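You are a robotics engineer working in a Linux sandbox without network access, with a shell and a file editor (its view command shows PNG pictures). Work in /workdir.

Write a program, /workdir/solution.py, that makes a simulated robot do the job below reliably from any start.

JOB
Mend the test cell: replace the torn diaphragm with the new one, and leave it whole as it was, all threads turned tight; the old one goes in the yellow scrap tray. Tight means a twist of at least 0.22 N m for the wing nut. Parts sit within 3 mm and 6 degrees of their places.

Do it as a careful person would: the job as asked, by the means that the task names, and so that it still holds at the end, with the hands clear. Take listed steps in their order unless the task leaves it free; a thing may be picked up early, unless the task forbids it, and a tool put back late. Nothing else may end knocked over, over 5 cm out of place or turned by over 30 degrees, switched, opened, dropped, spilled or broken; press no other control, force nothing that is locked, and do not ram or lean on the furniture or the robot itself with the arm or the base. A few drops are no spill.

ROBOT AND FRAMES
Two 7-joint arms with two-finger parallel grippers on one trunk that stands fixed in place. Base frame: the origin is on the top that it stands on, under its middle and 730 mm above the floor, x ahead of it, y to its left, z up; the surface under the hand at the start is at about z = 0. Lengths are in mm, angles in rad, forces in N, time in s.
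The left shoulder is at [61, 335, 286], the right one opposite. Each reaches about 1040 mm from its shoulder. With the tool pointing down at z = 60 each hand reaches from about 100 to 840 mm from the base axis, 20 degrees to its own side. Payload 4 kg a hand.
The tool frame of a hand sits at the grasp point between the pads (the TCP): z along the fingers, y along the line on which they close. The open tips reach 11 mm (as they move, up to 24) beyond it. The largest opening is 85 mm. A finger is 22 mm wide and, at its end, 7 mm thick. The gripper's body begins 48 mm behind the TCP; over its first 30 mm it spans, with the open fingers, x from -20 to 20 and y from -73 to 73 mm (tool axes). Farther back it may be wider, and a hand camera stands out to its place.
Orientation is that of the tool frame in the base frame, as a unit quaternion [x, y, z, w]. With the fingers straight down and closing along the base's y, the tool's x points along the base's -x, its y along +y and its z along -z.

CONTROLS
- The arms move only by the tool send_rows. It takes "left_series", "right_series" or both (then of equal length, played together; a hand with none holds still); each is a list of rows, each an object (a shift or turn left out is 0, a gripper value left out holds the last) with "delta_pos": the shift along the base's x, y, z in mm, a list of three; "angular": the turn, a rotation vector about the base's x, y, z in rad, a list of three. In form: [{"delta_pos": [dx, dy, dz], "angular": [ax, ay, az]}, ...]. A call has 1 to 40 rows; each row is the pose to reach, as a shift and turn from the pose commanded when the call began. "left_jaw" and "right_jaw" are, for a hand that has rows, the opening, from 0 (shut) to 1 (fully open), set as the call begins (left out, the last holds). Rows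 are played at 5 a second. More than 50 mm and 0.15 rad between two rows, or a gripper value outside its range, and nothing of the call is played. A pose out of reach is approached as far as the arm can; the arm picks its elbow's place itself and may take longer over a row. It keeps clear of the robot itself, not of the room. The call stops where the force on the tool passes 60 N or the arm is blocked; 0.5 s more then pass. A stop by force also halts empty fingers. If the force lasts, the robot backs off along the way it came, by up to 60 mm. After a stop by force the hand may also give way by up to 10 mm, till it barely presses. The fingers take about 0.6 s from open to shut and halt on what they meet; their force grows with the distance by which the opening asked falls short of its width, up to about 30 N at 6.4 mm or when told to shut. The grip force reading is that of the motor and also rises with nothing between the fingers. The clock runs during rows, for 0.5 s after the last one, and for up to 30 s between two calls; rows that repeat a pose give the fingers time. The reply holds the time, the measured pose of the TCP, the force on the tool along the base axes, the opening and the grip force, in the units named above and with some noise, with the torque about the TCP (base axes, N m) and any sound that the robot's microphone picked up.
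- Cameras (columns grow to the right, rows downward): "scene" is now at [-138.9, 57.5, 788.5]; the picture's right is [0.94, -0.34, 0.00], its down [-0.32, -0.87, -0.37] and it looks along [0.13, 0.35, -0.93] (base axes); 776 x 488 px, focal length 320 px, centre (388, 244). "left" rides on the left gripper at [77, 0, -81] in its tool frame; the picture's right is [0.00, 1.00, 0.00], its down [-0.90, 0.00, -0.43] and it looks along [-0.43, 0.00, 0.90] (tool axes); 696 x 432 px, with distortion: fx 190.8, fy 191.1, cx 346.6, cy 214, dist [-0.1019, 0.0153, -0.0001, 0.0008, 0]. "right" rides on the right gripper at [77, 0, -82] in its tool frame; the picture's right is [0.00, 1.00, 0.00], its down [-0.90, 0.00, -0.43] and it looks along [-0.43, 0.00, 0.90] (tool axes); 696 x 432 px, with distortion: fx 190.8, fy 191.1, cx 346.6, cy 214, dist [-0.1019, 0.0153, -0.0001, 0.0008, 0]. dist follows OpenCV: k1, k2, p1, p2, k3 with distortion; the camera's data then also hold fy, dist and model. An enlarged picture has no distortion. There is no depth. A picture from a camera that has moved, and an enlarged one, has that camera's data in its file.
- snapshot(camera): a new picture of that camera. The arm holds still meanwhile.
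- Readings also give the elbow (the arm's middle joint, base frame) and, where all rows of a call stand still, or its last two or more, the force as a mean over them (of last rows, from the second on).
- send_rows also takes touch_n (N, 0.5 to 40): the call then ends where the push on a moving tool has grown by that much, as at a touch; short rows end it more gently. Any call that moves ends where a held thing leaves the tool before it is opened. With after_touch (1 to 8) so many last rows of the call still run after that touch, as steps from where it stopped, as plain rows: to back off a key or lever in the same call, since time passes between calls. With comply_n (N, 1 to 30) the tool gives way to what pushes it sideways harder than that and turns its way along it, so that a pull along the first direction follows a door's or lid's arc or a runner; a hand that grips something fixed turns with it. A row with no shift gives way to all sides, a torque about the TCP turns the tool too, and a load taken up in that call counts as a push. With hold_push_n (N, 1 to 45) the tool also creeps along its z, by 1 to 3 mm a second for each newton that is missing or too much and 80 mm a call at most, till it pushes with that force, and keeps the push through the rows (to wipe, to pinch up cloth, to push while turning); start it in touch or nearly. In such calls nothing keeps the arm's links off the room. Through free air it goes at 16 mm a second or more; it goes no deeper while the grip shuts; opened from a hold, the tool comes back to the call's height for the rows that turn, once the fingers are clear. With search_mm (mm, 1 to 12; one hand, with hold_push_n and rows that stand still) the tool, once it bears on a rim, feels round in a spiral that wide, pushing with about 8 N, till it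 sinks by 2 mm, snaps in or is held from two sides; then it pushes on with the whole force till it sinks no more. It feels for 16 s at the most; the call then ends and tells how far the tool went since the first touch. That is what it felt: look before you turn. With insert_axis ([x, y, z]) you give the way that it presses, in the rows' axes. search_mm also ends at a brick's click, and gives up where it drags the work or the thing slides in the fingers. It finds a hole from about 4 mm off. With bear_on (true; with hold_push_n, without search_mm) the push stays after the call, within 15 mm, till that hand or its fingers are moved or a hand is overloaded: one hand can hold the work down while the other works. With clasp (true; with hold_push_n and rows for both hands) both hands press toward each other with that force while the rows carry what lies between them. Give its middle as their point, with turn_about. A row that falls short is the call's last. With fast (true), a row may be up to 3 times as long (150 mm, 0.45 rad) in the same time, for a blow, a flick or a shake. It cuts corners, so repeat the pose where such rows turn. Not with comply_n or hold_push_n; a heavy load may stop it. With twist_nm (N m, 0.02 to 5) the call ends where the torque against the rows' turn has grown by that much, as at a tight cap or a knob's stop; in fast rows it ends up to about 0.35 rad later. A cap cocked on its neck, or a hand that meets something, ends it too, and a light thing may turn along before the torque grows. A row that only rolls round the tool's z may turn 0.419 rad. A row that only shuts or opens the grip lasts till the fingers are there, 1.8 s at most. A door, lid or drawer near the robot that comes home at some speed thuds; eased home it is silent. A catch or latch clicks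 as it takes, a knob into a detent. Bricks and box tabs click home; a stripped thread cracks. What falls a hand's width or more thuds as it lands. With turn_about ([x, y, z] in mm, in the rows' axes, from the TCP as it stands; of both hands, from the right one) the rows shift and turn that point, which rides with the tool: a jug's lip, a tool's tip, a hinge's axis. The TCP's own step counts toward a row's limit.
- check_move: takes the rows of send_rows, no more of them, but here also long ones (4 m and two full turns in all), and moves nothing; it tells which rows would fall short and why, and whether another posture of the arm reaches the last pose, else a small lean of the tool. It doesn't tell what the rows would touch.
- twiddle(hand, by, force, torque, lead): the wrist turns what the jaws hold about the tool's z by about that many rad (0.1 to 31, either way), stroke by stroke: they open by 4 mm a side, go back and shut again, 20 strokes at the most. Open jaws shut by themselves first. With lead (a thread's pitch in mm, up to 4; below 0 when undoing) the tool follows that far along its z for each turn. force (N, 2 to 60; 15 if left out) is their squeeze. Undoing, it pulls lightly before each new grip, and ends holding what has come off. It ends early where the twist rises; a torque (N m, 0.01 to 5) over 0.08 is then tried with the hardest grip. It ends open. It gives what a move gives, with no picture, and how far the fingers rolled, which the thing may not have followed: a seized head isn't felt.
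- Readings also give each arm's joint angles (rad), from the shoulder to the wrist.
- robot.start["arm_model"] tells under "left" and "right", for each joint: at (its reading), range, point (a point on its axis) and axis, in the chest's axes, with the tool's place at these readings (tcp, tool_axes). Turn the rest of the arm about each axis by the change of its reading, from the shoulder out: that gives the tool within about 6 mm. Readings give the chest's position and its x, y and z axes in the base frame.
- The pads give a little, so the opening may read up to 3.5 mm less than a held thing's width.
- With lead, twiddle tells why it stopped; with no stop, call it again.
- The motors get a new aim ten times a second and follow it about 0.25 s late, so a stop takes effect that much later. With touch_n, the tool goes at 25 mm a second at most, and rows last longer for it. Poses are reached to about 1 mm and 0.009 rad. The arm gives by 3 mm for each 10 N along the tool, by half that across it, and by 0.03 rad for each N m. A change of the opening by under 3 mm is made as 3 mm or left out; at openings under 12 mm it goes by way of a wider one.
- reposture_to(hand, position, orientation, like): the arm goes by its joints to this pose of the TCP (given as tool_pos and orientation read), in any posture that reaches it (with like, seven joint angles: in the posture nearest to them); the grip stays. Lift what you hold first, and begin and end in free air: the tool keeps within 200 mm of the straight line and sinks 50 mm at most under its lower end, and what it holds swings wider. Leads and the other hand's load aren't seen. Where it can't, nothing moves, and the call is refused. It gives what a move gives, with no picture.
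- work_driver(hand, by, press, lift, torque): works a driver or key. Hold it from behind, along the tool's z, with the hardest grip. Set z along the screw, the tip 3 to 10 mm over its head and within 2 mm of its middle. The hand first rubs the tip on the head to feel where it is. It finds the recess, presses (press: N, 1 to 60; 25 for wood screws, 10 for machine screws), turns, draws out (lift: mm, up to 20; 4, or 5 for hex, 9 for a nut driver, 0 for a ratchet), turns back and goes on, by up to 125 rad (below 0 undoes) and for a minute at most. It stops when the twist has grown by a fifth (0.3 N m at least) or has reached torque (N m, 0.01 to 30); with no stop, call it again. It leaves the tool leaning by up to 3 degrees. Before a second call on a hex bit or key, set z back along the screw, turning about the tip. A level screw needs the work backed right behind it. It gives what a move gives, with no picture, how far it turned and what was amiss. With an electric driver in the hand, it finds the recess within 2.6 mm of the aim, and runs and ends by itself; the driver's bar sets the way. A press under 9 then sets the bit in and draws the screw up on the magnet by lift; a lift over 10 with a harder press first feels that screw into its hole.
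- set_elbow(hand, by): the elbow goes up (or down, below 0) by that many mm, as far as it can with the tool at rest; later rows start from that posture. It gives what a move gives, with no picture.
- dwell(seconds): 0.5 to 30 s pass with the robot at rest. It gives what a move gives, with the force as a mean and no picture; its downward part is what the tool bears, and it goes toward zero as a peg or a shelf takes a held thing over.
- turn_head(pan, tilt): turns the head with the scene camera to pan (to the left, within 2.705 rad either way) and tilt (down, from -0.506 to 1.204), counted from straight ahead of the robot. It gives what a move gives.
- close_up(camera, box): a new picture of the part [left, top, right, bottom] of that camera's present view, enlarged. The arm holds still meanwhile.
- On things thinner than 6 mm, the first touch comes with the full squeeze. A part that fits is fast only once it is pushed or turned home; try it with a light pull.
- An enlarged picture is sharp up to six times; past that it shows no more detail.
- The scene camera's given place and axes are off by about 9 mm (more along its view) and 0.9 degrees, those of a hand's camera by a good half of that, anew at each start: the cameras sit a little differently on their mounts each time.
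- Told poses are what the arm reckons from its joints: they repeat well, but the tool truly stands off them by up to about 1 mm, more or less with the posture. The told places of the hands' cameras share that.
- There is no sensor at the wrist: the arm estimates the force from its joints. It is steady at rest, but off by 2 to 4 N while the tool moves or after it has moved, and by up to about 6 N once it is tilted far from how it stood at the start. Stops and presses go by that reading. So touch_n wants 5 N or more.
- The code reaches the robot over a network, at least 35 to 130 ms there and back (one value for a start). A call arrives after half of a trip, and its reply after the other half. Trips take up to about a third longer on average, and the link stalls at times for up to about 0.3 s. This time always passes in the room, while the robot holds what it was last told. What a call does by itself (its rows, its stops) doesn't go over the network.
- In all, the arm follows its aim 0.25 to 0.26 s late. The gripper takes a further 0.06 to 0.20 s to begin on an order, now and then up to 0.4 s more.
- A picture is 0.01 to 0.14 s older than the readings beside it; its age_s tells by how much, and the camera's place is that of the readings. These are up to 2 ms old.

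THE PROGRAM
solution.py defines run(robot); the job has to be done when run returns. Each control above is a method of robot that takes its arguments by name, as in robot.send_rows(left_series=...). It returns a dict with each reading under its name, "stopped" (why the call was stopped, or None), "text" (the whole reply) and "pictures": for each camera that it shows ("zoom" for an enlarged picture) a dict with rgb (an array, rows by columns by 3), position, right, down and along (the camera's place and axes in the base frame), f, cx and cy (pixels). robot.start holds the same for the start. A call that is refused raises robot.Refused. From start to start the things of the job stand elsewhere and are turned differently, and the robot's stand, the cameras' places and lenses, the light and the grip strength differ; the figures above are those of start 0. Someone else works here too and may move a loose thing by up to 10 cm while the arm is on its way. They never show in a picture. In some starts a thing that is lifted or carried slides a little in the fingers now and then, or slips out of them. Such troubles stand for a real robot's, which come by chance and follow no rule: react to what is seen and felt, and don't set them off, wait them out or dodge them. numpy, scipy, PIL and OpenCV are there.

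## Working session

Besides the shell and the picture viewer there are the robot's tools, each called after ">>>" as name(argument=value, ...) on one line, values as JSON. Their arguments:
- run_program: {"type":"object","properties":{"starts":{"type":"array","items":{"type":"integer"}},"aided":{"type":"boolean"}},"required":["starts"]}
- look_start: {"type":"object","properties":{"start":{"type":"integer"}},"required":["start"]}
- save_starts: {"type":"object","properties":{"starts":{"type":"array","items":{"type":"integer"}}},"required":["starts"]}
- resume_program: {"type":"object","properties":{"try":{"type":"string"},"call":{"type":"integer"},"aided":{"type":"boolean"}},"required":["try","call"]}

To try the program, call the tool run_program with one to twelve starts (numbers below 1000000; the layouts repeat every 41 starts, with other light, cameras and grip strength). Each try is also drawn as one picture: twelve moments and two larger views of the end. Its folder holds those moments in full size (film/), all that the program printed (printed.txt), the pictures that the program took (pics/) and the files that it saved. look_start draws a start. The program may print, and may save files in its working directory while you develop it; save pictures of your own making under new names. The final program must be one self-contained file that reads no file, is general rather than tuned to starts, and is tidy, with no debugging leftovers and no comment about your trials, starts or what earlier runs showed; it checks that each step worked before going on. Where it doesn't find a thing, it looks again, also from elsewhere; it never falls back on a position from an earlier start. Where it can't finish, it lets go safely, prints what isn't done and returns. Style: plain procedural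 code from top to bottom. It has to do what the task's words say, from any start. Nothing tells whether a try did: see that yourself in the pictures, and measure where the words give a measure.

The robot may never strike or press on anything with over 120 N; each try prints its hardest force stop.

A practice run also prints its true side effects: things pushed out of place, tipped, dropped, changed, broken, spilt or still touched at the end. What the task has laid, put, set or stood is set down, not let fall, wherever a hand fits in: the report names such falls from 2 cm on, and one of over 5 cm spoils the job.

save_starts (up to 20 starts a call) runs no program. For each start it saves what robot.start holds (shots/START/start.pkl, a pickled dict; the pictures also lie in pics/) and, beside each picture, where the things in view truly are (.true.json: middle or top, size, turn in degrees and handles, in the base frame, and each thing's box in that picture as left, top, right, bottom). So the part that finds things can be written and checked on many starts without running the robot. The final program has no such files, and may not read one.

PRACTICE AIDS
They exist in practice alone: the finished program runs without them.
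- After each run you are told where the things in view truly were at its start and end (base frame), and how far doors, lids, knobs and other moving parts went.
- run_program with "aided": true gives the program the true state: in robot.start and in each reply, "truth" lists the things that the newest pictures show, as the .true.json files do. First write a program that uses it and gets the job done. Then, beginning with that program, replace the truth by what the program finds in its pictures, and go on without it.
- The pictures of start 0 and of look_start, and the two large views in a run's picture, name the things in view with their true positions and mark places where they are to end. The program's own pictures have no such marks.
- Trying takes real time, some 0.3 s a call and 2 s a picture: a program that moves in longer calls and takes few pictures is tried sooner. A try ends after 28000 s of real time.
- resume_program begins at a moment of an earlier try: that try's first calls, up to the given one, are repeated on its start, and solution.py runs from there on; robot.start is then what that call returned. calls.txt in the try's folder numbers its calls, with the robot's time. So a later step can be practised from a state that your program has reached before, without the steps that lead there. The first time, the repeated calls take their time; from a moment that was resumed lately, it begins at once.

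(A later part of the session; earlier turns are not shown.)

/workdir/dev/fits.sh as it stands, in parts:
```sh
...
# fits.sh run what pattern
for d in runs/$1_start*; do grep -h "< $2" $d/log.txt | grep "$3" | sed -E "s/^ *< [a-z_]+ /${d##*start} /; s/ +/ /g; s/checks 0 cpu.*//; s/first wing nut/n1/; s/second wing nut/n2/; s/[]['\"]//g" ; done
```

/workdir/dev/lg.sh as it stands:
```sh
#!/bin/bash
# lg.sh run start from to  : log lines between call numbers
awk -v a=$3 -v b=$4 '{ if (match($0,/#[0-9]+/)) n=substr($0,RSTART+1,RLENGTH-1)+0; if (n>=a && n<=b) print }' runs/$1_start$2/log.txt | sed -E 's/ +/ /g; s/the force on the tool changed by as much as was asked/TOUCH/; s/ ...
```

```bash
cd /workdir; cat src/i_*; cat dev/debug.py
```

```text
# ------------------------------------------------------- finding and moving

def middle_of(job, name):
    thing = job["things"][name]
    corners = np.concatenate([solid["corners"] for solid in thing["solids"]])
    return apply(thing["pose"], corners[:, 2].max() / 2 * UP), np.linalg.norm(corners[:, :2], axis=1).max()


def neighbours(job, name):
    """The things that may hide some of a part, as (solids, pose)."""
    place = job["things"][name]["pose"][:3, 3]
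    return [(thing["solids"], thing["pose"]) for other, thing in job["things"].items()
            if other != name and apart(thing["pose"][:3, 3], place) < 190]


def turned_poses(name, pose, step):
    period = PARTS[name]["period"]
    return [pose @ standing((0, 0, 0), yaw) for yaw in (np.arange(-period / 2, period / 2, step) if period else [0.0])]


def locate(job, name, reach=9.0):
    """Measures a part close to where it is thought to stand; tells whether it is there."""
    thing, others = job["things"][name], neighbours(job, name)
    middle, radius = middle_of(job, name)
    view = take_view(job, middle, radius + reach + 12)
    poses = turned_poses(name, thing["pose"], {"cover": 3, "spring": 30}.get(name, 10) * DEG)
    if name == "cover":
        poses = poses[len(poses) // 2 - 3:len(poses) // 2 + 4]
    spread = [2, 2, 0, 0, 0, 0.1 * bool(PARTS[name]["period"])]
    fits = [refine(view, thing["solids"], pose, others, spread)
            for pose in search(view, thing["solids"], poses, others, grid(reach, 0.75), 0.75, count=3, gap=1.5)]
    pose, quality = max(fits, key=lambda fit: fit[1], default=(None, 0))
    if quality > GOOD_FIT:
        thing["pose"] = pose
    return quality > GOOD_FIT


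def whereabouts(job, name):
    """Yields poses that a part which isn't where it was thought to be may have."""
    thing = job["things"][name]
    last = thing["pose"]
    yield last
    for view in lookouts(job, last[:3, 3]):
        if thing["solids"] is DIAPHRAGM:
            poses = [spot_by_colour(job, name, [view])]
        else:
            view = take_view(job, last[:3, 3] * (1, 1, 0), 170)
            poses = search(view, thing["solids"], turned_poses(name, standing(last[:3, 3] * (1, 1, 0)), 10 * DEG), [],
                           grid(150, 2), 2, count=4)
        others = [other["pose"][:3, 3] for key, other in job["things"].items() if key != name]
        yield from (pose for pose in poses if pose is not None and all(apart(pose[:3, 3], at) > 25 for at in others))


def over_cell(job, name):
    """Brings the hand back over the middle of the cell."""
    place = job["things"]["cell"]["pose"][:3, 3]
    goal = hover(job, name, np.r_[place, easy_azimuth(job, place), stance_now(job)[4]])
    rise(job, goal[2])
    glide(job, goal)


def come_over(job, name, goals_of):
    """Brings the open hand over a part that it has seen there; gives the stance that takes it."""
    thing = job["things"][name]
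    for pose in itertools.islice(whereabouts(job, name), 16):
        thing["pose"] = pose
        for _ in range(3):
            grip = plan_taking(job, name, goals_of(job, name))
            if grip is None and not on_cell(job, stance_now(job)):
                over_cell(job, name)
                grip = plan_taking(job, name, goals_of(job, name))
            if grip is None:
                break
            planned = grip_stance(job, name, *grip)
            if not (travel(job, hover(job, name, planned), PARTS[name]["opening"]) and locate(job, name)):
                break
            turn = wrap(yaw_of(thing["pose"]) - grip[0], TURN / 2) if name in NUTS else 0.0
            stance = grip_stance(job, name, grip[0] + turn, grip[1])
            if apart(stance, planned) < 4 and abs(turn) < 0.2:
                return stance
    raise Trouble(f"the {name} was not found within reach")


def note_grip(job, name):
    """Notes how a part sits between the jaws that have just shut on it, and how it looks there."""
    thing, tool = job["things"][name], tool_pose(job)
    thing["pose"] = shifted(thing["pose"], -apply(inverse(tool), thing["pose"][:3, 3])[1] * tool[:3, 1])
    middle, radius = middle_of(job, name)
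    view = take_view(job, middle, min(radius, 40) + 14)
    edges = seen_edges(view, thing["solids"], thing["pose"], neighbours(job, name), 1.0)
    job["held"] = {"name": name, "pose": inverse(tool) @ thing["pose"], "edges": edges,
                   "look": edge_profiles(view, thing["pose"], *edges)}


def measure_sag(job):
    """Looks how far the held part has slid down in the fingers."""
    held = job["held"]
    middle, radius = middle_of(job, held["name"])
    view, pose = take_view(job, middle, min(radius, 40) + 14), tool_pose(job) @ held["pose"]
    poses = [shifted(pose, -sag * UP) for sag in np.arange(-2, 14, 0.25)]
    likeness = [edge_profiles(view, each, *held["edges"]) @ held["look"] for each in poses]
    if max(likeness) > 0.3:
        held["pose"] = inverse(tool_pose(job)) @ poses[np.argmax(likeness)]
    return max(likeness)


def pick(job, name, goals_of):
    """Takes a part and lifts it clear; tells whether it came."""
    stance = come_over(job, name, goals_of)
    if feel_down(job, stance, (30, 20, 0)):
        send(job, STILL * 3, 0)
    if -4.5 < reading(job, "opening") - PARTS[name]["width"] < 2.5:
        note_grip(job, name)
    else:
        send(job, STILL * 2, PARTS[name]["opening"])
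    rise(job, hover(job, name, stance)[2])
    return job["held"] is not None


def lower_onto(job, goal, azimuth):
    """Feels the held part down onto a goal, if need be at spots round it; tells whether it got all the way."""
    rings = ((0, 1), (0.8, 6), (1.7, 8)) if goal["slack"] == SNUG else ((0, 1),)
    for shift in [radius * heading(azimuth + i * TURN / count) for radius, count in rings for i in range(count)]:
        measure_sag(job)
        stance = placing_stance(job["held"]["pose"], goal["pose"][:3, 3] + shift, azimuth)
        ready = at_height(stance, stance[2] + goal["entry"] + 6)
        if not feel_down(job, ready, (14, 7, 0)):
            return False
        for force, most in ((6, 1.6), (10, 1.6 if goal["slack"] == SNUG else 8)):
            press_down(job, stance[2] - 6, force)
            gap = stance_now(job)[2] - stance[2]
            if not job["held"] or gap < most:
                return job["held"] is not None and gap > -3
        rise(job, ready[2] + 14)
        if not job["held"]:
            break
    return False


def tray_has_moved(job):
    """Looks once more where the tray stands."""
    before = job["things"]["tray"]["pose"][:3, 3]
    find_by_colour(job, "tray", [take_view(job)], before)
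    return apart(job["things"]["tray"]["pose"][:3, 3], before) > 10


def bring(job, name, goals_of):
    """Carries the held part to one of its goals and down onto it, still gripped; gives that goal."""
    goals = goals_of(job, name)
    for _ in range(5):
        if not (job["held"] and goals):
            break
        plan = plan_placing(job, name, skyline(job, name), job["held"]["pose"], stance_now(job), goals)
        if plan is None and on_cell(job, stance_now(job)):
            break
        if plan is None:
            over_cell(job, name)
            continue
        goal, azimuth = plan
        above = hover(job, name, placing_stance(job["held"]["pose"], goal["pose"][:3, 3], azimuth))
        there = travel(job, above)
        if there and goals_of is in_tray:
            if tray_has_moved(job):
                goals = goals_of(job, name)
                continue
            there = arrived(job, above) or travel(job, above)
        if there and job["held"] and lower_onto(job, goal, azimuth):
            return goal
        rise(job, above[2])
        goals = [other for other in goals if apart(other["pose"][:3, 3], goal["pose"][:3, 3]) > 12]
    return None


def release(job, name, goal):
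    """Lets a part go on its goal and draws the hand up; tells whether the part is then seen there."""
    thing, stance = job["things"][name], stance_now(job)
    job["held"] = None
    send(job, STILL * 3, PARTS[name]["opening"])
    thing["pose"] = standing((*thing["pose"][:2, 3], goal["pose"][2, 3]), yaw_of(thing["pose"]))
    rise(job, hover(job, name, stance)[2])
    return locate(job, name) and apart(thing["pose"][:3, 3], goal["pose"][:3, 3]) < goal["slack"]


def park_held(job):
    """Sets whatever is held down on the bench."""
    if job["held"]:
        name = job["held"]["name"]
        goal = bring(job, name, parking)
        if goal:
            release(job, name, goal)


def carry(job, name, goals_of):
    """Moves a part onto one of its goals."""
    for _ in range(6):
        if job["held"] or pick(job, name, goals_of):
            goal = bring(job, name, goals_of)
            if goal and release(job, name, goal):
                return
            park_held(job)
    raise Trouble(f"the {name} could not be set in place")


# ======================= development wrapper =======================
import builtins, pickle, traceback, time as _time
np.set_printoptions(precision=2, suppress=True, linewidth=200)
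_L = open("log.txt", "w"); _S = {"n": 0, "depth": 0, "job": None, "checks": 0, "view": None, "q": [], "limit": 10 ** 9}
def log(*a):
    builtins.print(" " * _S["depth"], *a, file=_L); _L.flush()
def print(*a):
    builtins.print(*a); log("PRINT", *a)
def _safe(f):
    def g(*a):
        try: return f(*a)
        except Exception: log("DEBUGERR", traceback.format_exc()[-400:])
    return g
_TN = {"first wing nut": "wing nut", "second wing nut": "wing nut", "cover": "cell cover", "tray": "scrap tray"}
@_safe
def _logcall(name, k, r):
    job = _S["job"]; h = job["hand"] if job else "right"
    if name == "check_move":
        _S["checks"] += 1
        if "fall short" in r["text"] and job:
            rr = k[h + "_series"][-1]; tp = tool_pose(job)
            y = Rotation.from_rotvec(rr["angular"]).as_matrix() @ tp[:3, :3]
            log("  #%d CHK" % _S["n"], len(k[h + "_series"]), tp[:3, 3] + rr["delta_pos"], "az%.0f lean%.0f" % ((bearing(y[:, 1]) / DEG + 270) % 360 - 180, math.acos(-y[2, 2] * .99999) / DEG), r["text"].replace("\n", " ")[:260])
    elif name in ("send_rows", "set_elbow"):
        extra = [l for l in r["text"].split("\n") if not l.startswith(("left", "right", "chest", "head", "time"))]
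        y = Rotation.from_quat(r[h + "_orientation"]).as_matrix()
        log("  #%d %s t%.0f" % (_S["n"], name[:4] + str(len(k.get(h + "_series", []))), r["time"]), np.array(r[h + "_tool_pos"]), "az%.1f" % ((bearing(y[:, 1]) / DEG + 270) % 360 - 180),
            "F", r[h + "_wrist_force"], "Tz", r[h + "_ft_torque"][2], "o", r[h + "_opening"], "e%.0f j3 %.2f j7 %.2f" % (r[h + "_elbow"][2], r[h + "_joint angles"][2], r[h + "_joint angles"][6]),
            {a: b for a, b in k.items() if a in ("touch_n", "twist_nm")} or "", " ".join(extra)[:190])
    if "truth" in r and r.get("pictures") and job:
        _S["truth"] = r["truth"]
        seen = _S.setdefault("seen", {})
        for t in r["truth"]:
            if "centre" not in t or "tilt" not in t: continue
            old = seen.setdefault(t["name"], [])
            if not any(np.linalg.norm(np.subtract(t["centre"], o["centre"])) < 4 and abs(t["tilt"] - o["tilt"]) < 3 for o in old):
                if (old and np.linalg.norm(np.subtract(t["centre"], reading(job, "tool_pos"))) > 45) or t["tilt"] > 2:
                    log("  #%d TRUTH" % _S["n"], t["name"], t["centre"], "yaw", t["yaw"], "tilt", t["tilt"])
                old.append(t)
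class _Robot:
    def __init__(s, r): s.r = r; s.start = r.start; s.Refused = r.Refused
    def __getattr__(s, name):
        def f(**k):
            _S["n"] += 1
            if _S["n"] > _S["limit"]: raise Trouble("call limit of the test")
            try: r = getattr(s.r, name)(**k)
            except s.r.Refused as x:
                log("#%d REFUSED" % _S["n"], name, x); raise
            _logcall(name, k, r)
            return r
        return f
def _truth(job, name, pose):
    out = []
    for t in _S.get("truth") or []:
        if t["name"] == _TN.get(name, name):
            sol = job["things"][name]["solids"]
            c = apply(pose, max(s["corners"][:, 2].max() for s in sol) / 2 * UP)
            d = c - np.array(t["centre"])
            out.append((float(np.linalg.norm(d)), "err %s yaw %.1f true %s tilt %s/%.1f" % (d, yaw_of(pose) / DEG, t.get("yaw"), t.get("tilt"), tilt_of(pose) / DEG)))
    return min(out)[1] if out else ""
def _state(job):
    return {k: v for k, v in job.items() if k not in ("robot", "readings", "lens", "places", "ground", "bare")} | {"readings": {k: v for k, v in job["readings"].items() if k not in ("pictures", "arm_model")}}
_QUIET = ("locate", "measure_sag", "tray_has_moved", "plan_taking", "mid_stroke", "comes_off", "note_grip")
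@_safe
def _before(name, job, label):
    if name in ("carry", "unscrew", "start_thread", "reach_nut", "clear_away"):
        pickle.dump(_state(job) | {"truth": _S.get("truth")}, open("s%04d_%s.pkl" % (_S["n"], name), "wb"))
    if name not in _QUIET: log(">", name, label, "#%d" % _S["n"])
@_safe
def _after(name, job, a, r, label, c0, t0):
    more = ""
    if name == "locate":
        pose = job["things"][a[0]]["pose"]
        more = "q %s at %s %s" % (_S["q"], pose[:3, 3], _truth(job, a[0], pose))
    if name == "measure_sag":
        more = "%s in hand %s %s" % (job["held"]["name"], job["held"]["pose"][:3, 3], _truth(job, job["held"]["name"], tool_pose(job) @ job["held"]["pose"]))
    if name == "note_grip": more = "in hand %s n%d" % (job["held"]["pose"][:3, 3], len(job["held"]["edges"][0]))
    if name == "tray_has_moved": more = str(job["things"]["tray"]["pose"][:3, 3])
    if name == "lower_onto" and job["held"]: more = "off goal %s" % (job["things"][job["held"]["name"]]["pose"][:3, 3] - a[0]["pose"][:3, 3])
    if name in ("locate", "measure_sag", "note_grip"):
        v = dict(_S["view"], slopes={}); v["rgb"] = cv2.imencode(".jpg", np.ascontiguousarray(v["rgb"]), [1, 95])[1]
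        pickle.dump({"view": v, "state": _state(job), "truth": _S.get("truth"), "args": a}, open("v%04d_%s.pkl" % (_S["n"], name), "wb"))
    if name == "cell_seen_from_above": more = "q %s" % _S["q"]
    if name == "survey":
        pickle.dump({k: job[k] for k in ("lens", "places", "ground", "bare")}, open("maps.pkl", "wb"))
        more = str({n: (job["things"][n]["pose"][:3, 3], round(yaw_of(job["things"][n]["pose"]) / DEG, 1)) for n in ("cell", "tray", "new diaphragm")}) + str(job["mount"][:3, 3])
    if name == "run_down": more = "z %.2f" % job["things"][a[0]]["pose"][2, 3]
    show = np.round(r, 2) if isinstance(r, (float, np.floating)) or (name == "plan_taking" and r) else (r["pose"][:3, 3] if isinstance(r, dict) else r if isinstance(r, (bool, np.bool_)) else r is not None)
    if name != "mid_stroke" or _S["checks"] > c0:
        log("<", name, label, "#%d" % _S["n"], show, more, "checks %d cpu %.1f" % (_S["checks"] - c0, _time.process_time() - t0))
def _trace(name):
    f = globals()[name]
    def g(job, *a, **k):
        _S["job"] = job
        label = [x for x in a if isinstance(x, str)] + [x.__name__ for x in a if callable(x)]
        c0, t0 = _S["checks"], _time.process_time(); _S["q"] = []
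        _before(name, job, label)
        _S["depth"] += 1
        try: r = f(job, *a, **k)
        finally: _S["depth"] -= 1
        _after(name, job, a, r, label, c0, t0)
        return r
    globals()[name] = g
for _n in ("survey cell_seen_from_above measure_cell carry pick bring release lower_onto locate measure_sag note_grip tray_has_moved over_cell plan_taking unscrew mid_stroke "
           "reach_nut comes_off start_thread run_down feels_tight clear_away").split(): _trace(_n)
_take_view = take_view
def take_view(*a):
    _S["view"] = _take_view(*a); return _S["view"]
_refine = refine
def refine(*a, **k):
    r = _refine(*a, **k); _S["q"].append(round(r[1], 2)); return r
_calibrate = calibrate
def calibrate(*a):
    r = _calibrate(*a); log("residual", r[2], len(a[0])); return r
_run = run
def run(robot):
    try: _run(_Robot(robot))
    except Exception:
        log(traceback.format_exc()); builtins.print("CRASH, see log")
```

```bash
cd /workdir; for s in 0 4; do echo "=== $s"; tail -45 runs/019_start$s/log.txt | sed -E 's/ +/ /g; s/the force on the tool changed by as much as was asked/TOUCH/; s/; the commanded pose is now the measured one//; s/\(right hand\)//; s/stopped in row/STOP/; s/np.float64//g; s/checks 0 //; s/array//g' | cut -c1-200; done
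```

```text
=== 0
 #483 send5 t584 [ 85.6 155.4 137.9] az75.2 F [-0.8, -0.4, -3.6] Tz 0.12 o 44.0 e626 j3 -0.41 j7 -0.45 
 > lower_onto [] #483
 < measure_sag [] #484 0.83 cover in hand [-0.31 -0. 38.95] err [ 0.31 0.18 -0.05] yaw 45.0 true -135.0 tilt 0/0.2 cpu 0.1
 #485 send1 t585 [ 83.9 155.6 145.3] az75.2 F [-0.8, 0.4, -4.7] Tz 0.18 o 44.0 e630 j3 -0.41 j7 -0.45 
 #486 send2 t586 [ 84.6 155. 138.1] az75.3 F [-0.6, 0.4, -2.6] Tz 0.17 o 44.0 e626 j3 -0.41 j7 -0.46 {'touch_n': 12} 
 #487 send2 t587 [ 85.9 154.8 131.3] az74.9 F [-1.6, -0.3, -2.1] Tz 0.15 o 44.0 e625 j3 -0.41 j7 -0.46 {'touch_n': 12} 
 #488 send31 t593 [ 85.4 155.6 92.3] az75.0 F [-0.8, 1.2, -2.4] Tz 0.07 o 44.0 e609 j3 -0.38 j7 -0.48 {'touch_n': 6} STOP 31 : TOUCH; the commanded pose now lies on the row's line, as far along as the
 < lower_onto [] #488 True off goal [0.57 0.28 0.35] cpu 0.1
 < bring ['cover', 'seat'] #488 [ 84.81 155.07 53. ] checks 1 cpu 0.1
 > release ['cover'] #488
 #489 send3 t595 [ 85.5 155.7 92.3] az75.0 F [-0.8, 1.3, -0.9] Tz 0.08 o 65.7 e609 j3 -0.38 j7 -0.48 
 #490 send2 t596 [ 85. 154.6 138. ] az75.0 F [-0.2, 1.2, -1.5] Tz 0.19 o 65.7 e628 j3 -0.41 j7 -0.46 
 < locate ['cover'] #491 True q [0.56, 0.38, 0.38] at [ 85.4 155.26 53. ] err [-0.6 -0.74 0. ] yaw 44.9 true -135.0 tilt 0/0.0 cpu 1.0
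 < release ['cover'] #491 True cpu 1.1
 < carry ['cover', 'seat'] #491 False checks 3 cpu 2.2
 > start_thread ['first wing nut'] #491
 > pick ['first wing nut', 'on_stud'] #491
 < plan_taking ['first wing nut'] #493 [0.77 0. ] checks 2 cpu 0.0
 #494 send1 t598 [ 85.1 155.5 141.1] az75.0 F [-0.9, 0.5, -1.7] Tz 0.22 o 65.7 e628 j3 -0.41 j7 -0.45 
 #495 send4 t599 [178.1 133.5 142.7] az44.0 F [-1.6, 0.2, -2.2] Tz 0.29 o 36.3 e636 j3 -0.27 j7 -0.70 
 < locate ['first wing nut'] #496 True q [0.48, 0.33, 0.29] at [177.28 134.45 0. ] err [-0.72 -0.55 0. ] yaw 44.2 true 45.0 tilt 0/0.0 cpu 0.7
 #497 send2 t601 [176.3 134.7 67.2] az44.2 F [-1.5, 1.2, -0.6] Tz 0.2 o 36.3 e606 j3 -0.22 j7 -0.75 
 #498 send2 t602 [177.9 133.9 58.1] az44.2 F [-1.2, 0.6, -0.9] Tz 0.23 o 36.3 e602 j3 -0.23 j7 -0.74 {'touch_n': 12} 
 #499 send5 t604 [177.1 134.7 38.3] az44.2 F [-1.8, 0.3, 0.3] Tz 0.19 o 36.3 e592 j3 -0.21 j7 -0.75 {'touch_n': 12} 
 #500 send3 t605 [177.2 134.6 38.2] az44.2 F [-1.9, 0.0, 0.4] Tz 0.2 o 8.1 e592 j3 -0.21 j7 -0.75 
 < note_grip ['first wing nut'] #501 False in hand [-0.08 0. 38.2 ] n161 cpu 0.1
 #502 send3 t607 [177.5 134.6 142.8] az44.2 F [0.0, 0.0, -1.4] Tz 0.29 o 8.1 e636 j3 -0.26 j7 -0.70 
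 < pick ['first wing nut', 'on_stud'] #502 True checks 2 cpu 0.8
 > bring ['first wing nut', 'on_stud'] #502
 #504 send4 t608 [ 36.8 106.9 141.8] az73.2 F [-0.1, 0.3, -1.2] Tz 0.11 o 8.1 e650 j3 -0.41 j7 -0.59 
 > lower_onto [] #504
 < measure_sag [] #505 0.09 first wing nut in hand [-0.08 0. 38.2 ] err [ 0.73 -0.12 -0.4 ] yaw 73.2 true 73.0 tilt 0/0.0 cpu 0.1
 #506 send1 t609 [ 36.1 106.7 127.1] az73.2 F [0.0, 0.5, -1.4] Tz 0.2 o 8.1 e644 j3 -0.40 j7 -0.60 
 #507 send2 t610 [ 37.5 106.9 120.1] az73.2 F [-1.2, 0.5, -0.5] Tz 0.13 o 8.1 e641 j3 -0.39 j7 -0.61 {'touch_n': 12} 
 #508 send2 t611 [ 36.2 107.1 113.1] az73.2 F [-1.2, 0.7, 0.1] Tz 0.21 o 8.1 e639 j3 -0.39 j7 -0.62 {'touch_n': 12} 
 #509 send9 t613 [ 36.8 107.2 106.2] az73.2 F [-0.7, 0.6, 1.5] Tz 0.27 o 8.1 e636 j3 -0.38 j7 -0.62 {'touch_n': 6} STOP 8 : TOUCH; the commanded pose now lies on the row's line, as far along as the to
 < lower_onto [] #509 True off goal [0.26 0.27 0. ] cpu 0.1
 < bring ['first wing nut', 'on_stud'] #509 [ 36.68 106.89 68. ] checks 1 cpu 0.1
 #510 send4 t615 [ 24. 115.1 109.4] az163.8 F [-20.4, 8.9, -3.0] Tz 0.24 o 0.0 e562 j3 -1.12 j7 0.42 
 #511 send8 t618 [ 50.3 101.5 107.5] az-17.3 F [20.7, -11.2, 9.6] Tz 0.17 o 0.0 e621 j3 0.74 j7 -1.41 {'twist_nm': 0.5} 
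 PRINT Stopped: the jaws missed the wings of the first wing nut. Not done: tighten the wing nuts.
 > clear_away [] #511
 #512 send3 t620 [ 51. 101.8 107.1] az-17.5 F [0.0, 0.3, -1.0] Tz 0.05 o 20.1 e621 j3 0.74 j7 -1.41 
 #513 send3 t621 [ 36.7 107.1 217.1] az-17.0 F [-0.9, 0.9, -1.4] Tz 0.18 o 20.1 e661 j3 0.82 j7 -1.56 
 < clear_away [] #513 False cpu 0.0
=== 4
 > lower_onto [] #422
 < measure_sag [] #423 0.68 cover in hand [-0.91 0. 38.75] err [-0.16 -1.09 0.55] yaw 44.8 true -135.0 tilt 0/0.3 cpu 0.1
 #424 send1 t573 [153.7 156.1 144.7] az74.7 F [1.1, 1.3, -3.6] Tz -0.02 o 44.0 e623 j3 -0.46 j7 -0.35 
 #425 send2 t574 [155.3 156.8 137.5] az74.6 F [-1.6, -0.1, -0.6] Tz 0.01 o 44.0 e619 j3 -0.46 j7 -0.34 {'touch_n': 12} 
 #426 send2 t576 [154.2 156.6 131.4] az74.6 F [-0.1, 2.0, -0.6] Tz 0.01 o 44.0 e618 j3 -0.45 j7 -0.35 {'touch_n': 12} 
 #427 send31 t580 [154.8 156.7 107.4] az74.2 F [0.6, 2.4, -1.8] Tz -0.09 o 44.0 e609 j3 -0.43 j7 -0.38 {'touch_n': 6} STOP 20 : TOUCH; the commanded pose now lies on the row's line, as far along as th
 #428 send15 t584 [154.4 155.2 92.1] az74.2 F [0.2, 1.9, -1.1] Tz -0.06 o 44.0 e603 j3 -0.42 j7 -0.39 {'touch_n': 10} STOP 14 : TOUCH; the commanded pose now lies on the row's line, as far along as th
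 < lower_onto [] #428 True off goal [-0.26 -1.18 0.35] cpu 0.1
 < bring ['cover', 'seat'] #428 [154.54 155.6 53. ] checks 1 cpu 0.1
 > release ['cover'] #428
 #429 send3 t585 [154.1 156.2 91.9] az74.2 F [-0.4, 2.0, 0.2] Tz -0.08 o 65.7 e603 j3 -0.42 j7 -0.39 
 #430 send2 t586 [154.1 156.2 138.5] az74.2 F [-0.9, -1.2, 0.6] Tz -0.12 o 65.7 e621 j3 -0.45 j7 -0.35 
 < locate ['cover'] #431 True q [0.57, 0.55, 0.41] at [153.65 155.67 53. ] err [-1.35 -0.33 0. ] yaw 45.0 true -135.0 tilt 0/0.0 cpu 1.1
 < release ['cover'] #431 True cpu 1.1
 < carry ['cover', 'seat'] #431 False checks 3 cpu 1.9
 > start_thread ['first wing nut'] #431
 > pick ['first wing nut', 'on_stud'] #431
 < plan_taking ['first wing nut'] #433 [0.77 0. ] checks 2 cpu 0.0
 #434 send1 t589 [153.9 156.9 141.5] az74.2 F [0.4, 0.6, -1.2] Tz -0.1 o 65.7 e622 j3 -0.45 j7 -0.35 
 #435 send4 t590 [244.9 133. 141.8] az44.7 F [0.4, -0.9, -0.2] Tz -0.02 o 36.3 e626 j3 -0.31 j7 -0.59 
 < locate ['first wing nut'] #436 True q [0.51, 0.36, 0.3] at [244.52 133.74 0. ] err [-0.48 -0.26 0. ] yaw 44.3 true 45.0 tilt 0/0.0 cpu 0.9
 #437 send2 t592 [244.2 134.3 67.8] az44.3 F [0.6, 2.2, 0.5] Tz -0.1 o 36.3 e596 j3 -0.27 j7 -0.63 
 #438 send2 t593 [244.7 133.5 58.8] az44.3 F [-0.3, 1.6, 2.3] Tz -0.15 o 36.3 e592 j3 -0.26 j7 -0.64 {'touch_n': 12} 
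 #439 send5 t595 [244.5 133.2 37.5] az44.4 F [0.7, 2.0, 1.8] Tz -0.01 o 36.3 e581 j3 -0.25 j7 -0.64 {'touch_n': 12} 
 #440 send3 t596 [244.6 133.3 37.6] az44.3 F [0.7, 2.0, 1.9] Tz -0.01 o 8.1 e581 j3 -0.25 j7 -0.64 
 < note_grip ['first wing nut'] #441 False in hand [ 0.18 0. 37.6 ] n150 cpu 0.1
 #442 send3 t598 [244.3 133.3 142.4] az44.3 F [1.0, -0.4, 0.3] Tz -0.02 o 8.1 e626 j3 -0.30 j7 -0.59 
 < pick ['first wing nut', 'on_stud'] #442 True checks 2 cpu 1.0
 > bring ['first wing nut', 'on_stud'] #442
 #444 send4 t600 [106.2 107.8 142.2] az63.9 F [-0.5, 0.3, -0.5] Tz -0.07 o 8.1 e648 j3 -0.41 j7 -0.59 
 > lower_onto [] #444
 < measure_sag [] #445 0.68 first wing nut in hand [ 0.18 0. 38.1 ] err [-0.74 -0.04 -0.9 ] yaw 63.8 true 64.0 tilt 0/0.2 cpu 0.1
 #446 send1 t601 [106. 106.4 126.3] az63.8 F [0.5, 1.4, 1.6] Tz 0.01 o 8.1 e644 j3 -0.39 j7 -0.61 
 #447 send2 t602 [106.8 106.9 120.3] az63.8 F [2.1, 1.0, 1.6] Tz -0.07 o 8.1 e642 j3 -0.39 j7 -0.61 {'touch_n': 12} 
 #448 send2 t603 [106.5 107.8 112.3] az64.3 F [2.1, 2.4, 0.4] Tz -0.05 o 8.1 e638 j3 -0.38 j7 -0.61 {'touch_n': 12} 
 #449 send9 t605 [107. 106.8 105.5] az64.3 F [1.3, -1.7, 2.4] Tz 0.01 o 8.1 e635 j3 -0.38 j7 -0.61 {'touch_n': 6} STOP 7 : TOUCH; the commanded pose now lies on the row's line, as far along as the too
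 < lower_onto [] #449 True off goal [ 0.68 -0.64 -0.6 ] cpu 0.1
 < bring ['first wing nut', 'on_stud'] #449 [106.45 107.38 68. ] checks 1 cpu 0.1
 #450 send4 t607 [ 99.3 121.3 110.3] az154.9 F [-0.9, 2.2, -0.3] Tz -0.16 o 0.0 e563 j3 -1.11 j7 0.43 STOP 4 : the held thing left the tool
 #451 send8 t610 [100.1 122.8 109.5] az-25.4 F [1.2, 3.0, 1.5] Tz -0.17 o 0.0 e601 j3 0.84 j7 -1.38 {'twist_nm': 0.5} 
 PRINT Stopped: the jaws missed the wings of the first wing nut. Not done: tighten the wing nuts.
 > clear_away [] #451
 #452 send3 t612 [ 98.7 124.2 108.9] az-25.7 F [0.2, 6.2, 2.4] Tz -0.09 o 20.5 e600 j3 0.83 j7 -1.38 
 #453 send3 t613 [ 99.8 120.3 218.9] az-25.2 F [-0.1, 1.5, 0.5] Tz -0.14 o 20.1 e642 j3 0.95 j7 -1.50 
 < clear_away [] #453 False cpu 0.0
```

```bash
cd /workdir; for s in 7 3; do echo "=== $s"; tail -32 runs/019_start$s/log.txt | sed -E 's/ +/ /g; s/the force on the tool changed by as much as was asked/TOUCH/; s/; the commanded pose is now the measured one//; s/\(right hand\)//; s/stopped in row/STOP/; s/np.float64//g; s/checks 0 //; s/array//g' | cut -c1-200; done
```

```text
=== 7
 #14 send8 t27 [ 381.3 -530.5 240.2] az-44.6 F [-0.6, 1.7, 0.0] Tz 0.03 o 85.1 e688 j3 0.81 j7 0.03 
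 #15 TRUTH stud cap [562.0, -855.0, 12.0] yaw -35.0 tilt 0
 #18 send3 t29 [ 295. -446.5 239.6] az-44.6 F [1.5, 2.0, -0.8] Tz -0.06 o 85.1 e706 j3 0.73 j7 -0.37 
 #22 send3 t30 [ 324. -474.5 150.1] az-44.7 F [-0.5, 1.3, 0.3] Tz -0.07 o 85.1 e690 j3 0.76 j7 0.04 
 #26 send10 t33 [ 338.3 -488.2 150.5] az-114.2 F [0.2, 2.0, 0.4] Tz -0.12 o 85.1 e672 j3 1.10 j7 -0.92 
 #30 send9 t36 [ 337.6 -487.8 149.7] az-179.7 F [0.2, 1.4, -0.3] Tz 0.1 o 85.1 e634 j3 1.42 j7 -1.78 
 #34 send3 t38 [ 338.5 -488.9 240. ] az-179.5 F [0.3, 0.4, -0.9] Tz 0.01 o 85.1 e658 j3 1.66 j7 -1.95 
 residual 0.4969852788177024 7
 < measure_cell [] #36 True checks 7 cpu 4.5
 < survey [] #36 False {'cell': (([ 338.28, -481.57, 0. ]), -44.9), 'tray': (([ 214.78, -316.07, 0. ]), 135.0), 'new diaphragm': (([ 322.28, -607.57, 0. ]), 135.0)}[-4.18 1.94 2.66] checks 8 cpu 15.7
 > unscrew ['first wing nut'] #36
 > reach_nut ['first wing nut'] #36
 < mid_stroke ['first wing nut'] #37 -0.77 checks 1 cpu 0.0
 #38 send16 t47 [ 295.4 -439.3 152.5] az-58.7 F [-0.6, 1.0, 1.2] Tz 0.12 o 46.5 e698 j3 1.00 j7 -0.27 
 #39 send2 t48 [ 289.4 -433.5 142.1] az-44.4 F [1.1, 1.1, 0.5] Tz 0.05 o 46.5 e698 j3 0.92 j7 -0.05 
 < locate ['first wing nut'] #40 True q [0.54, 0.49, 0.43] at [ 291.11 -433.67 61. ] err [ 0.11 -0.67 -0. ] yaw -44.8 true -45.0 tilt 0/0.0 cpu 0.6
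 #41 send1 t50 [ 290.8 -434.2 129.7] az-44.5 F [-0.7, 0.4, 0.1] Tz 0.23 o 46.5 e694 j3 0.89 j7 0.03 
 #42 send3 t51 [ 290. -432.8 118.8] az-44.1 F [0.1, 1.4, 0.6] Tz -0.07 o 46.5 e691 j3 0.85 j7 0.08 {'touch_n': 12} 
 #43 send4 t52 [ 289.4 -433.4 98.5] az-44.5 F [-0.4, 1.3, 0.6] Tz 0.07 o 46.5 e683 j3 0.77 j7 0.21 {'touch_n': 12} 
 #44 send3 t53 [ 290.7 -434.3 99.8] az-44.6 F [-0.4, 1.6, 0.4] Tz 0.03 o 46.5 e683 j3 0.77 j7 0.20 
 < reach_nut ['first wing nut'] #44 False checks 1 cpu 0.6
 #45 send7 t56 [ 291.7 -432.2 100. ] az45.6 F [2.9, 4.1, -0.3] Tz 0.08 o 7.9 e688 j3 -0.38 j7 0.95 
 #46 send10 t60 [ 288.7 -434.5 99.2] az-134.4 F [-0.2, 0.7, -0.3] Tz 0.1 o 45.5 e680 j3 0.90 j7 -1.27 
 #47 send11 t64 [ 294. -431.2 99.6] az46.4 F [8.8, 10.1, 0.2] Tz 0.1 o 7.9 e600 j3 -1.38 j7 0.06 
 #48 send10 t68 [ 284.7 -437. 99.9] az-134.1 F [0.1, 0.9, 0.4] Tz 0.14 o 45.5 e692 j3 0.29 j7 -1.69 
 #49 send1 t69 [ 290. -434.1 100.5] az-133.6 F [-0.4, 0.2, 0.9] Tz 0.08 o 45.5 e691 j3 0.29 j7 -1.70 
 #50 send11 t72 [ 293. -432.3 101.1] az46.1 F [4.7, 6.4, 0.4] Tz 0.13 o 38.3 e599 j3 -1.40 j7 0.06 
 PRINT Stopped: the jaws missed the wings of the first wing nut. Not done: open the cell; put the torn diaphragm in the tray; fit the new diaphragm; put the cell together; tighten the wing nuts.
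 > clear_away [] #50
 #51 send3 t74 [ 293.1 -432.3 101.1] az46.3 F [0.7, 0.7, -0.3] Tz 0.19 o 58.7 e599 j3 -1.40 j7 0.06 
 #52 send3 t76 [ 290.2 -433.6 219.7] az45.8 F [-0.3, 1.3, 1.1] Tz 0.15 o 58.7 e628 j3 -1.82 j7 0.33 
 < clear_away [] #52 False cpu 0.0
=== 3
 #108 send1 t215 [205.6 202.2 100.3] az-34.3 F [1.8, 0.8, 1.6] Tz 0.23 o 46.0 e530 j3 0.95 j7 -1.34 
 #109 send11 t218 [203.2 204.2 101.3] az145.1 F [-3.4, 2.8, 0.8] Tz 0.18 o 8.1 e457 j3 -1.30 j7 0.50 
 #110 send10 t223 [207.2 202.1 102.6] az-35.2 F [2.3, 0.5, -0.2] Tz 0.11 o 45.5 e532 j3 0.96 j7 -1.35 
 #111 send1 t223 [204. 203.8 102.5] az-35.1 F [2.6, 1.4, -0.1] Tz 0.03 o 46.0 e531 j3 0.96 j7 -1.36 
 #112 send11 t227 [204.5 203.5 102.7] az145.4 F [-1.4, 2.8, 2.0] Tz 0.2 o 8.1 e457 j3 -1.31 j7 0.51 
 #113 send10 t231 [204.1 203.4 103.5] az-35.3 F [1.2, 2.1, -0.3] Tz 0.03 o 46.0 e532 j3 0.96 j7 -1.36 
 #114 send11 t235 [204.5 203.3 104.1] az145.2 F [-1.5, -1.1, 0.8] Tz 0.11 o 8.1 e459 j3 -1.30 j7 0.50 
 #115 send10 t239 [205. 204.1 104. ] az-34.9 F [1.1, 0.5, 0.7] Tz 0.18 o 46.0 e531 j3 0.96 j7 -1.35 
 #116 send11 t244 [203.3 204.2 103.3] az145.4 F [-4.5, -0.9, -2.0] Tz 0.09 o 8.1 e458 j3 -1.30 j7 0.51 
 #117 send10 t248 [206.1 203.9 105.6] az-35.4 F [0.4, 0.4, -0.4] Tz 0.21 o 46.0 e533 j3 0.96 j7 -1.36 
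 #118 send1 t250 [204.3 202.8 104.2] az-34.4 F [2.9, 1.0, 2.3] Tz 0.34 o 46.0 e534 j3 0.96 j7 -1.35 
 #119 send11 t253 [203.7 203.7 104.7] az145.0 F [1.1, 2.9, 0.3] Tz 0.0 o 8.1 e460 j3 -1.30 j7 0.50 
 #120 send3 t254 [203.8 203.6 104.7] az145.1 F [1.4, 5.9, -6.4] Tz -0.02 o 8.1 e460 j3 -1.30 j7 0.50 
 #121 send1 t255 [203.8 203.7 104.7] az145.1 F [1.4, 4.0, 0.2] Tz -0.01 o 8.1 e460 j3 -1.30 j7 0.50 
 < comes_off [] #121 False cpu 0.0
 #122 send10 t259 [204.4 203.3 105.4] az-35.2 F [1.2, 0.0, 1.2] Tz -0.09 o 46.0 e532 j3 0.97 j7 -1.35 
 #123 send11 t262 [203.9 203.6 105.4] az145.6 F [-3.2, 4.9, 1.9] Tz 0.07 o 8.1 e459 j3 -1.30 j7 0.51 
 #124 send3 t264 [203.9 203.6 105.4] az145.6 F [-2.7, 4.3, -2.5] Tz 0.04 o 8.1 e459 j3 -1.30 j7 0.52 
 #125 send1 t264 [203.9 203.6 105.4] az145.6 F [-2.6, 2.5, 2.3] Tz 0.05 o 8.1 e460 j3 -1.30 j7 0.52 
 < comes_off [] #125 False cpu 0.0
 #126 send10 t269 [204.7 203.3 106.4] az-35.2 F [1.3, 1.6, 0.1] Tz 0.12 o 45.5 e532 j3 0.97 j7 -1.35 
 #127 send11 t272 [204.4 203.6 108.3] az145.4 F [-2.4, 2.7, 0.4] Tz 0.14 o 8.1 e461 j3 -1.31 j7 0.52 
 #128 send3 t274 [205.8 203. 110.5] az145.1 F [1.4, 1.0, -0.7] Tz 0.19 o 8.1 e463 j3 -1.30 j7 0.52 
 #129 send1 t274 [205.9 203. 107.3] az145.1 F [1.5, 0.1, 1.7] Tz 0.02 o 8.1 e462 j3 -1.30 j7 0.51 
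 < comes_off [] #129 False cpu 0.0
 #130 send10 t278 [203.2 204.2 105.7] az-35.2 F [2.0, 0.5, 0.2] Tz 0.01 o 46.0 e532 j3 0.97 j7 -1.36 
 #131 send11 t282 [204.3 203.2 105.8] az144.9 F [0.8, 1.8, 0.0] Tz 0.22 o 0.0 e461 j3 -1.30 j7 0.50 
 PRINT Stopped: the jaws missed the wings of the second wing nut. Not done: open the cell; put the torn diaphragm in the tray; fit the new diaphragm; put the cell together; tighten the wing nuts.
 > clear_away [] #131
 #132 send3 t283 [204.1 203.2 105.9] az144.8 F [0.6, 1.8, 0.1] Tz 0.24 o 20.0 e462 j3 -1.29 j7 0.50 
 #133 send3 t284 [204. 203.1 221. ] az144.8 F [1.2, 1.4, 1.9] Tz 0.09 o 20.0 e514 j3 -1.38 j7 0.59 
 < clear_away [] #133 False cpu 0.0
```

```bash
cd /workdir; ls runs/019_start4 | grep -v pkl; ls runs/019_start4/film; tail -8 runs/019_start4/calls.txt | cut -c1-400; dev/lg.sh 019 4 36 75 150; for s in 12 15 23 35; do echo == $s; grep -A6 "< bring \['first wing nut', 'on_stud" runs/019_start$s/log.txt | sed -E 's/ +/ /g' | cut -c1-170; done
```

```text
calls.txt
film
film.png
log.txt
pics
printed.txt
solution.py
00_0s.png
01_31s.png
02_53s.png
03_88s.png
04_122s.png
05_157s.png
06_198s.png
07_248s.png
08_309s.png
09_405s.png
10_501s.png
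11_613s.png
446 600.7 s send_rows
447 601.7 s send_rows
448 602.7 s send_rows
449 604.8 s send_rows
450 607.4 s send_rows
451 610.3 s send_rows
452 611.9 s send_rows
453 613.1 s send_rows
 < measure_cell [] #37 True checks 7 cpu 4.6
 < survey [] #37 False {'cell': (([154.54, 155.6 , 0. ]), 45.1), 'tray': (([321.04, 279.1 , 0. ]), 45.0), 'new diaphragm': (([ 39.54, 210.6 , 0. ]), 9
 > unscrew ['first wing nut'] #37
 > reach_nut ['first wing nut'] #37
 < mid_stroke ['first wing nut'] #38 1.12 checks 1 cpu 0.0
 #39 send16 t52 [117.4 118.3 161.3] az33.4 F [0.4, 1.1, 1.0] Tz -0.03 o 46.5 e656 j3 -0.04 j7 -0.88 
 #40 send4 t53 [105.9 107.4 142.1] az63.8 F [0.1, 1.3, 1.0] Tz -0.06 o 46.5 e654 j3 -0.19 j7 -0.46 
 < locate ['first wing nut'] #41 True q [0.58, 0.5, 0.4] at [106.62 107.09 61. ] err [-0.38 0.09 0. ] yaw 45.0 true -135.0 tilt 0/0.0 cpu 0.5
 #42 send1 t54 [106.6 107.4 128.2] az63.8 F [-1.1, 1.1, -0.8] Tz 0.02 o 46.5 e649 j3 -0.18 j7 -0.46 
 #43 send2 t56 [106.5 107. 119.4] az64.2 F [-0.7, 0.7, 1.4] Tz -0.13 o 46.5 e647 j3 -0.18 j7 -0.47 {'touch_n': 12} 
 #44 send5 t57 [106.6 107.2 99.5] az64.1 F [0.3, 1.2, -0.2] Tz -0.02 o 46.5 e639 j3 -0.15 j7 -0.45 {'touch_n': 12} 
 #45 send3 t59 [106.3 107.8 99.1] az44.7 F [-0.3, -0.8, 0.1] Tz 0.07 o 46.5 e640 j3 0.09 j7 -0.61 
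 < reach_nut ['first wing nut'] #45 False checks 1 cpu 0.6
 #46 send8 t62 [107.8 107.1 99.3] az154.2 F [1.4, -3.5, -0.7] Tz -0.07 o 8.1 e519 j3 -1.27 j7 0.32 
 #47 send10 t66 [105. 108.1 99.2] az-26.0 F [1.2, -0.7, 1.9] Tz -0.02 o 45.9 e601 j3 0.90 j7 -1.27 
 #48 send11 t70 [109.7 106.4 99.6] az154.2 F [5.3, -9.1, -0.3] Tz -0.02 o 8.1 e498 j3 -1.35 j7 0.28 
 #49 send10 t75 [101.7 109. 100.3] az-25.7 F [0.6, -1.1, -0.1] Tz 0.0 o 45.9 e601 j3 0.90 j7 -1.28 
 #50 send1 t76 [107. 107.3 99. ] az-26.2 F [-0.7, 0.7, 1.0] Tz -0.06 o 45.9 e601 j3 0.90 j7 -1.27 
 #51 send11 t80 [107.6 107.2 99.7] az154.2 F [5.4, -0.1, 0.2] Tz 0.03 o 8.1 e500 j3 -1.34 j7 0.28 
 #52 send10 t84 [105.8 107.8 101.4] az-26.0 F [0.7, 0.7, 0.9] Tz -0.1 o 45.9 e603 j3 0.90 j7 -1.28 
 #53 send11 t88 [108.6 106.7 101.7] az154.1 F [-1.5, -2.1, -0.7] Tz -0.11 o 8.1 e500 j3 -1.35 j7 0.28 
 #54 send10 t92 [103.7 108.1 101.5] az-26.0 F [-0.1, 0.6, -0.6] Tz 0.02 o 45.9 e601 j3 0.91 j7 -1.28 
 #55 send1 t93 [106.8 107. 101.1] az-25.7 F [-0.1, 1.3, 0.3] Tz 0.01 o 45.9 e602 j3 0.90 j7 -1.27 
 #56 send11 t97 [107.8 107.3 101.9] az153.8 F [3.5, 0.1, -0.1] Tz 0.06 o 8.1 e502 j3 -1.34 j7 0.28 
 #57 send10 t102 [105.1 107.7 101.4] az-26.2 F [-0.8, -1.4, -0.6] Tz -0.05 o 45.9 e602 j3 0.91 j7 -1.28 
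 #58 send11 t106 [109.1 106.4 102. ] az153.9 F [2.0, -4.1, 0.9] Tz 0.02 o 8.1 e502 j3 -1.35 j7 0.28 
 #59 send10 t110 [102.5 109. 102.4] az-26.1 F [0.4, 0.6, 1.4] Tz -0.13 o 45.9 e602 j3 0.90 j7 -1.28 
 #60 send1 t110 [106.9 107. 102.1] az-25.8 F [-0.9, -0.1, -1.6] Tz 0.01 o 45.9 e603 j3 0.90 j7 -1.27 
 #61 send11 t114 [107.7 107.1 103. ] az153.7 F [1.7, 1.1, -0.5] Tz -0.04 o 8.1 e503 j3 -1.34 j7 0.27 
 #62 send10 t118 [104.6 107.5 103.5] az-26.6 F [0.0, -0.8, 0.6] Tz -0.09 o 45.9 e603 j3 0.91 j7 -1.29 
 #63 send11 t122 [108.7 107. 103.7] az154.2 F [1.6, -1.2, 0.1] Tz 0.03 o 8.1 e501 j3 -1.35 j7 0.28 
 #64 send10 t125 [102.8 107.2 103.3] az-26.0 F [1.0, 0.5, 1.1] Tz -0.02 o 45.9 e602 j3 0.92 j7 -1.28 
 #65 send1 t126 [106.8 107.7 104.7] az-25.8 F [-0.3, 0.6, 0.4] Tz 0.02 o 45.9 e602 j3 0.92 j7 -1.27 
 #66 send11 t130 [107.9 107.2 105.1] az154.5 F [-1.7, -3.0, 0.1] Tz -0.13 o 8.1 e502 j3 -1.35 j7 0.29 
 #67 send10 t134 [105.1 107.5 104. ] az-26.0 F [0.4, 0.1, 1.4] Tz -0.03 o 45.9 e603 j3 0.91 j7 -1.28 
 #68 send11 t137 [108.4 106.8 105. ] az154.2 F [0.2, -6.5, -1.1] Tz -0.13 o 8.1 e503 j3 -1.35 j7 0.29 
 #69 send3 t138 [108.5 106.8 105.1] az154.2 F [0.1, -4.3, -9.7] Tz -0.13 o 8.1 e503 j3 -1.35 j7 0.29 
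 #70 send1 t139 [108.5 106.9 105. ] az154.2 F [0.2, -6.6, -1.1] Tz -0.13 o 8.1 e503 j3 -1.35 j7 0.29 
 < comes_off [] #70 False cpu 0.0
 #71 send10 t143 [102.4 109.2 105.1] az-26.2 F [0.3, 1.2, 0.6] Tz -0.02 o 45.9 e603 j3 0.92 j7 -1.28 
 #72 send1 t144 [107.2 106.9 104.7] az-25.5 F [-1.5, 0.1, 0.2] Tz -0.09 o 45.9 e604 j3 0.91 j7 -1.26 
 #73 send11 t148 [107.2 107.5 105.6] az153.9 F [-1.9, 2.0, 1.4] Tz -0.07 o 8.1 e505 j3 -1.34 j7 0.28 
 #74 send3 t149 [107.3 107.6 105.6] az153.8 F [-2.0, 4.6, -7.2] Tz -0.06 o 8.1 e505 j3 -1.34 j7 0.29 
 #75 send1 t150 [107.2 107.6 105.6] az153.8 F [-1.7, 2.3, 1.6] Tz -0.07 o 8.1 e505 j3 -1.34 j7 0.29 
 < comes_off [] #75 False cpu 0.0
== 12
 < bring ['first wing nut', 'on_stud'] #590 [107.06 178.5 68. ] checks 1 cpu 0.1
 #591 send4 t635 [119.3 169.1 105.1] az154.2 F [17.9, -20.4, 3.1] Tz 0.31 o 0.0 e474 j3 -1.33 j7 0.41 
 #592 send8 t638 [ 94.1 184.7 104.3] az-23.7 F [-14.8, 13.3, -2.7] Tz 0.2 o 0.0 e581 j3 0.75 j7 -1.41 {'twist_nm': 0.5} 
 PRINT Stopped: the jaws missed the wings of the first wing nut. Not done: tighten the wing nuts.
 > clear_away [] #592
 #593 send3 t640 [ 93.9 184.4 104.1] az-23.4 F [-3.3, -0.3, 0.7] Tz 0.13 o 19.9 e580 j3 0.75 j7 -1.41 
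 #594 send3 t641 [106.4 178.2 219.8] az-25.0 F [0.1, 0.5, 0.7] Tz -0.04 o 19.9 e625 j3 0.77 j7 -1.55 
== 15
 < bring ['first wing nut', 'on_stud'] #444 [178.53 177.74 68. ] checks 1 cpu 0.1
 #445 send4 t602 [184.4 163.9 103.9] az146.3 F [4.2, -27.8, 4.3] Tz 0.34 o 0.0 e482 j3 -1.27 j7 0.45 
 #446 send8 t603 [184.4 163.6 103.9] az146.1 F [0.3, -2.8, 1.2] Tz 0.24 o 0.0 e483 j3 -1.26 j7 0.45 {'twist_nm': 0.5} stopped in row 1 (right hand): the held thing left t
 PRINT Stopped: the jaws missed the wings of the first wing nut. Not done: tighten the wing nuts.
 > clear_away [] #446
 #447 send3 t604 [185.9 162.7 103.5] az146.0 F [0.5, -3.9, 1.5] Tz 0.16 o 19.4 e483 j3 -1.26 j7 0.45 
 #448 send3 t606 [183.4 164.4 221. ] az146.0 F [-1.8, 0.4, -0.1] Tz -0.03 o 20.2 e538 j3 -1.38 j7 0.53 
== 23
 < bring ['first wing nut', 'on_stud'] #563 [106.68 177.71 68. ] checks 1 cpu 0.1
 #564 send4 t616 [ 98.4 193.7 109.4] az154.6 F [-9.4, 30.5, -6.6] Tz -0.21 o 14.4 e538 j3 -1.03 j7 0.55 
 #565 send8 t619 [119.5 171.3 107.4] az-25.4 F [15.7, -10.8, 7.4] Tz 0.21 o 0.0 e582 j3 0.77 j7 -1.43 {'twist_nm': 0.5} the left upper arm leant on something, up to 19 N
 PRINT Stopped: the jaws missed the wings of the first wing nut. Not done: tighten the wing nuts.
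 > clear_away [] #565
 #566 send3 t621 [119.7 171.2 107.7] az-25.2 F [2.5, 1.2, -2.2] Tz -0.1 o 20.0 e582 j3 0.77 j7 -1.43 
 #567 send3 t623 [106.4 178.3 217. ] az-25.2 F [-0.8, 1.7, -1.7] Tz 0.0 o 20.0 e621 j3 0.82 j7 -1.54 
== 35
 < bring ['first wing nut', 'on_stud'] #1370 [143.24 213.62 68. ] checks 1 cpu 0.1
 #1371 send4 t766 [151.2 220.1 112.5] az80.3 F [3.2, -2.0, 6.2] Tz 0.1 o 4.8 e507 j3 -1.10 j7 -0.66 
 #1372 send8 t766 [143.9 214. 106.5] az77.4 F [-1.5, 1.6, 0.6] Tz -0.01 o 0.0 e511 j3 -1.05 j7 -0.69 {'twist_nm': 0.5} stopped in row 1 (right hand): the held thing left 
 PRINT Stopped: the jaws missed the wings of the first wing nut. Not done: tighten the wing nuts.
 > clear_away [] #1372
 #1373 send3 t768 [143.6 213.9 106.4] az77.5 F [-1.2, 1.5, 0.2] Tz -0.02 o 19.9 e511 j3 -1.05 j7 -0.69 
 #1374 send3 t769 [144.3 213.8 220.7] az77.5 F [0.0, 1.5, 1.6] Tz 0.09 o 19.9 e555 j3 -1.13 j7 -0.59 
```

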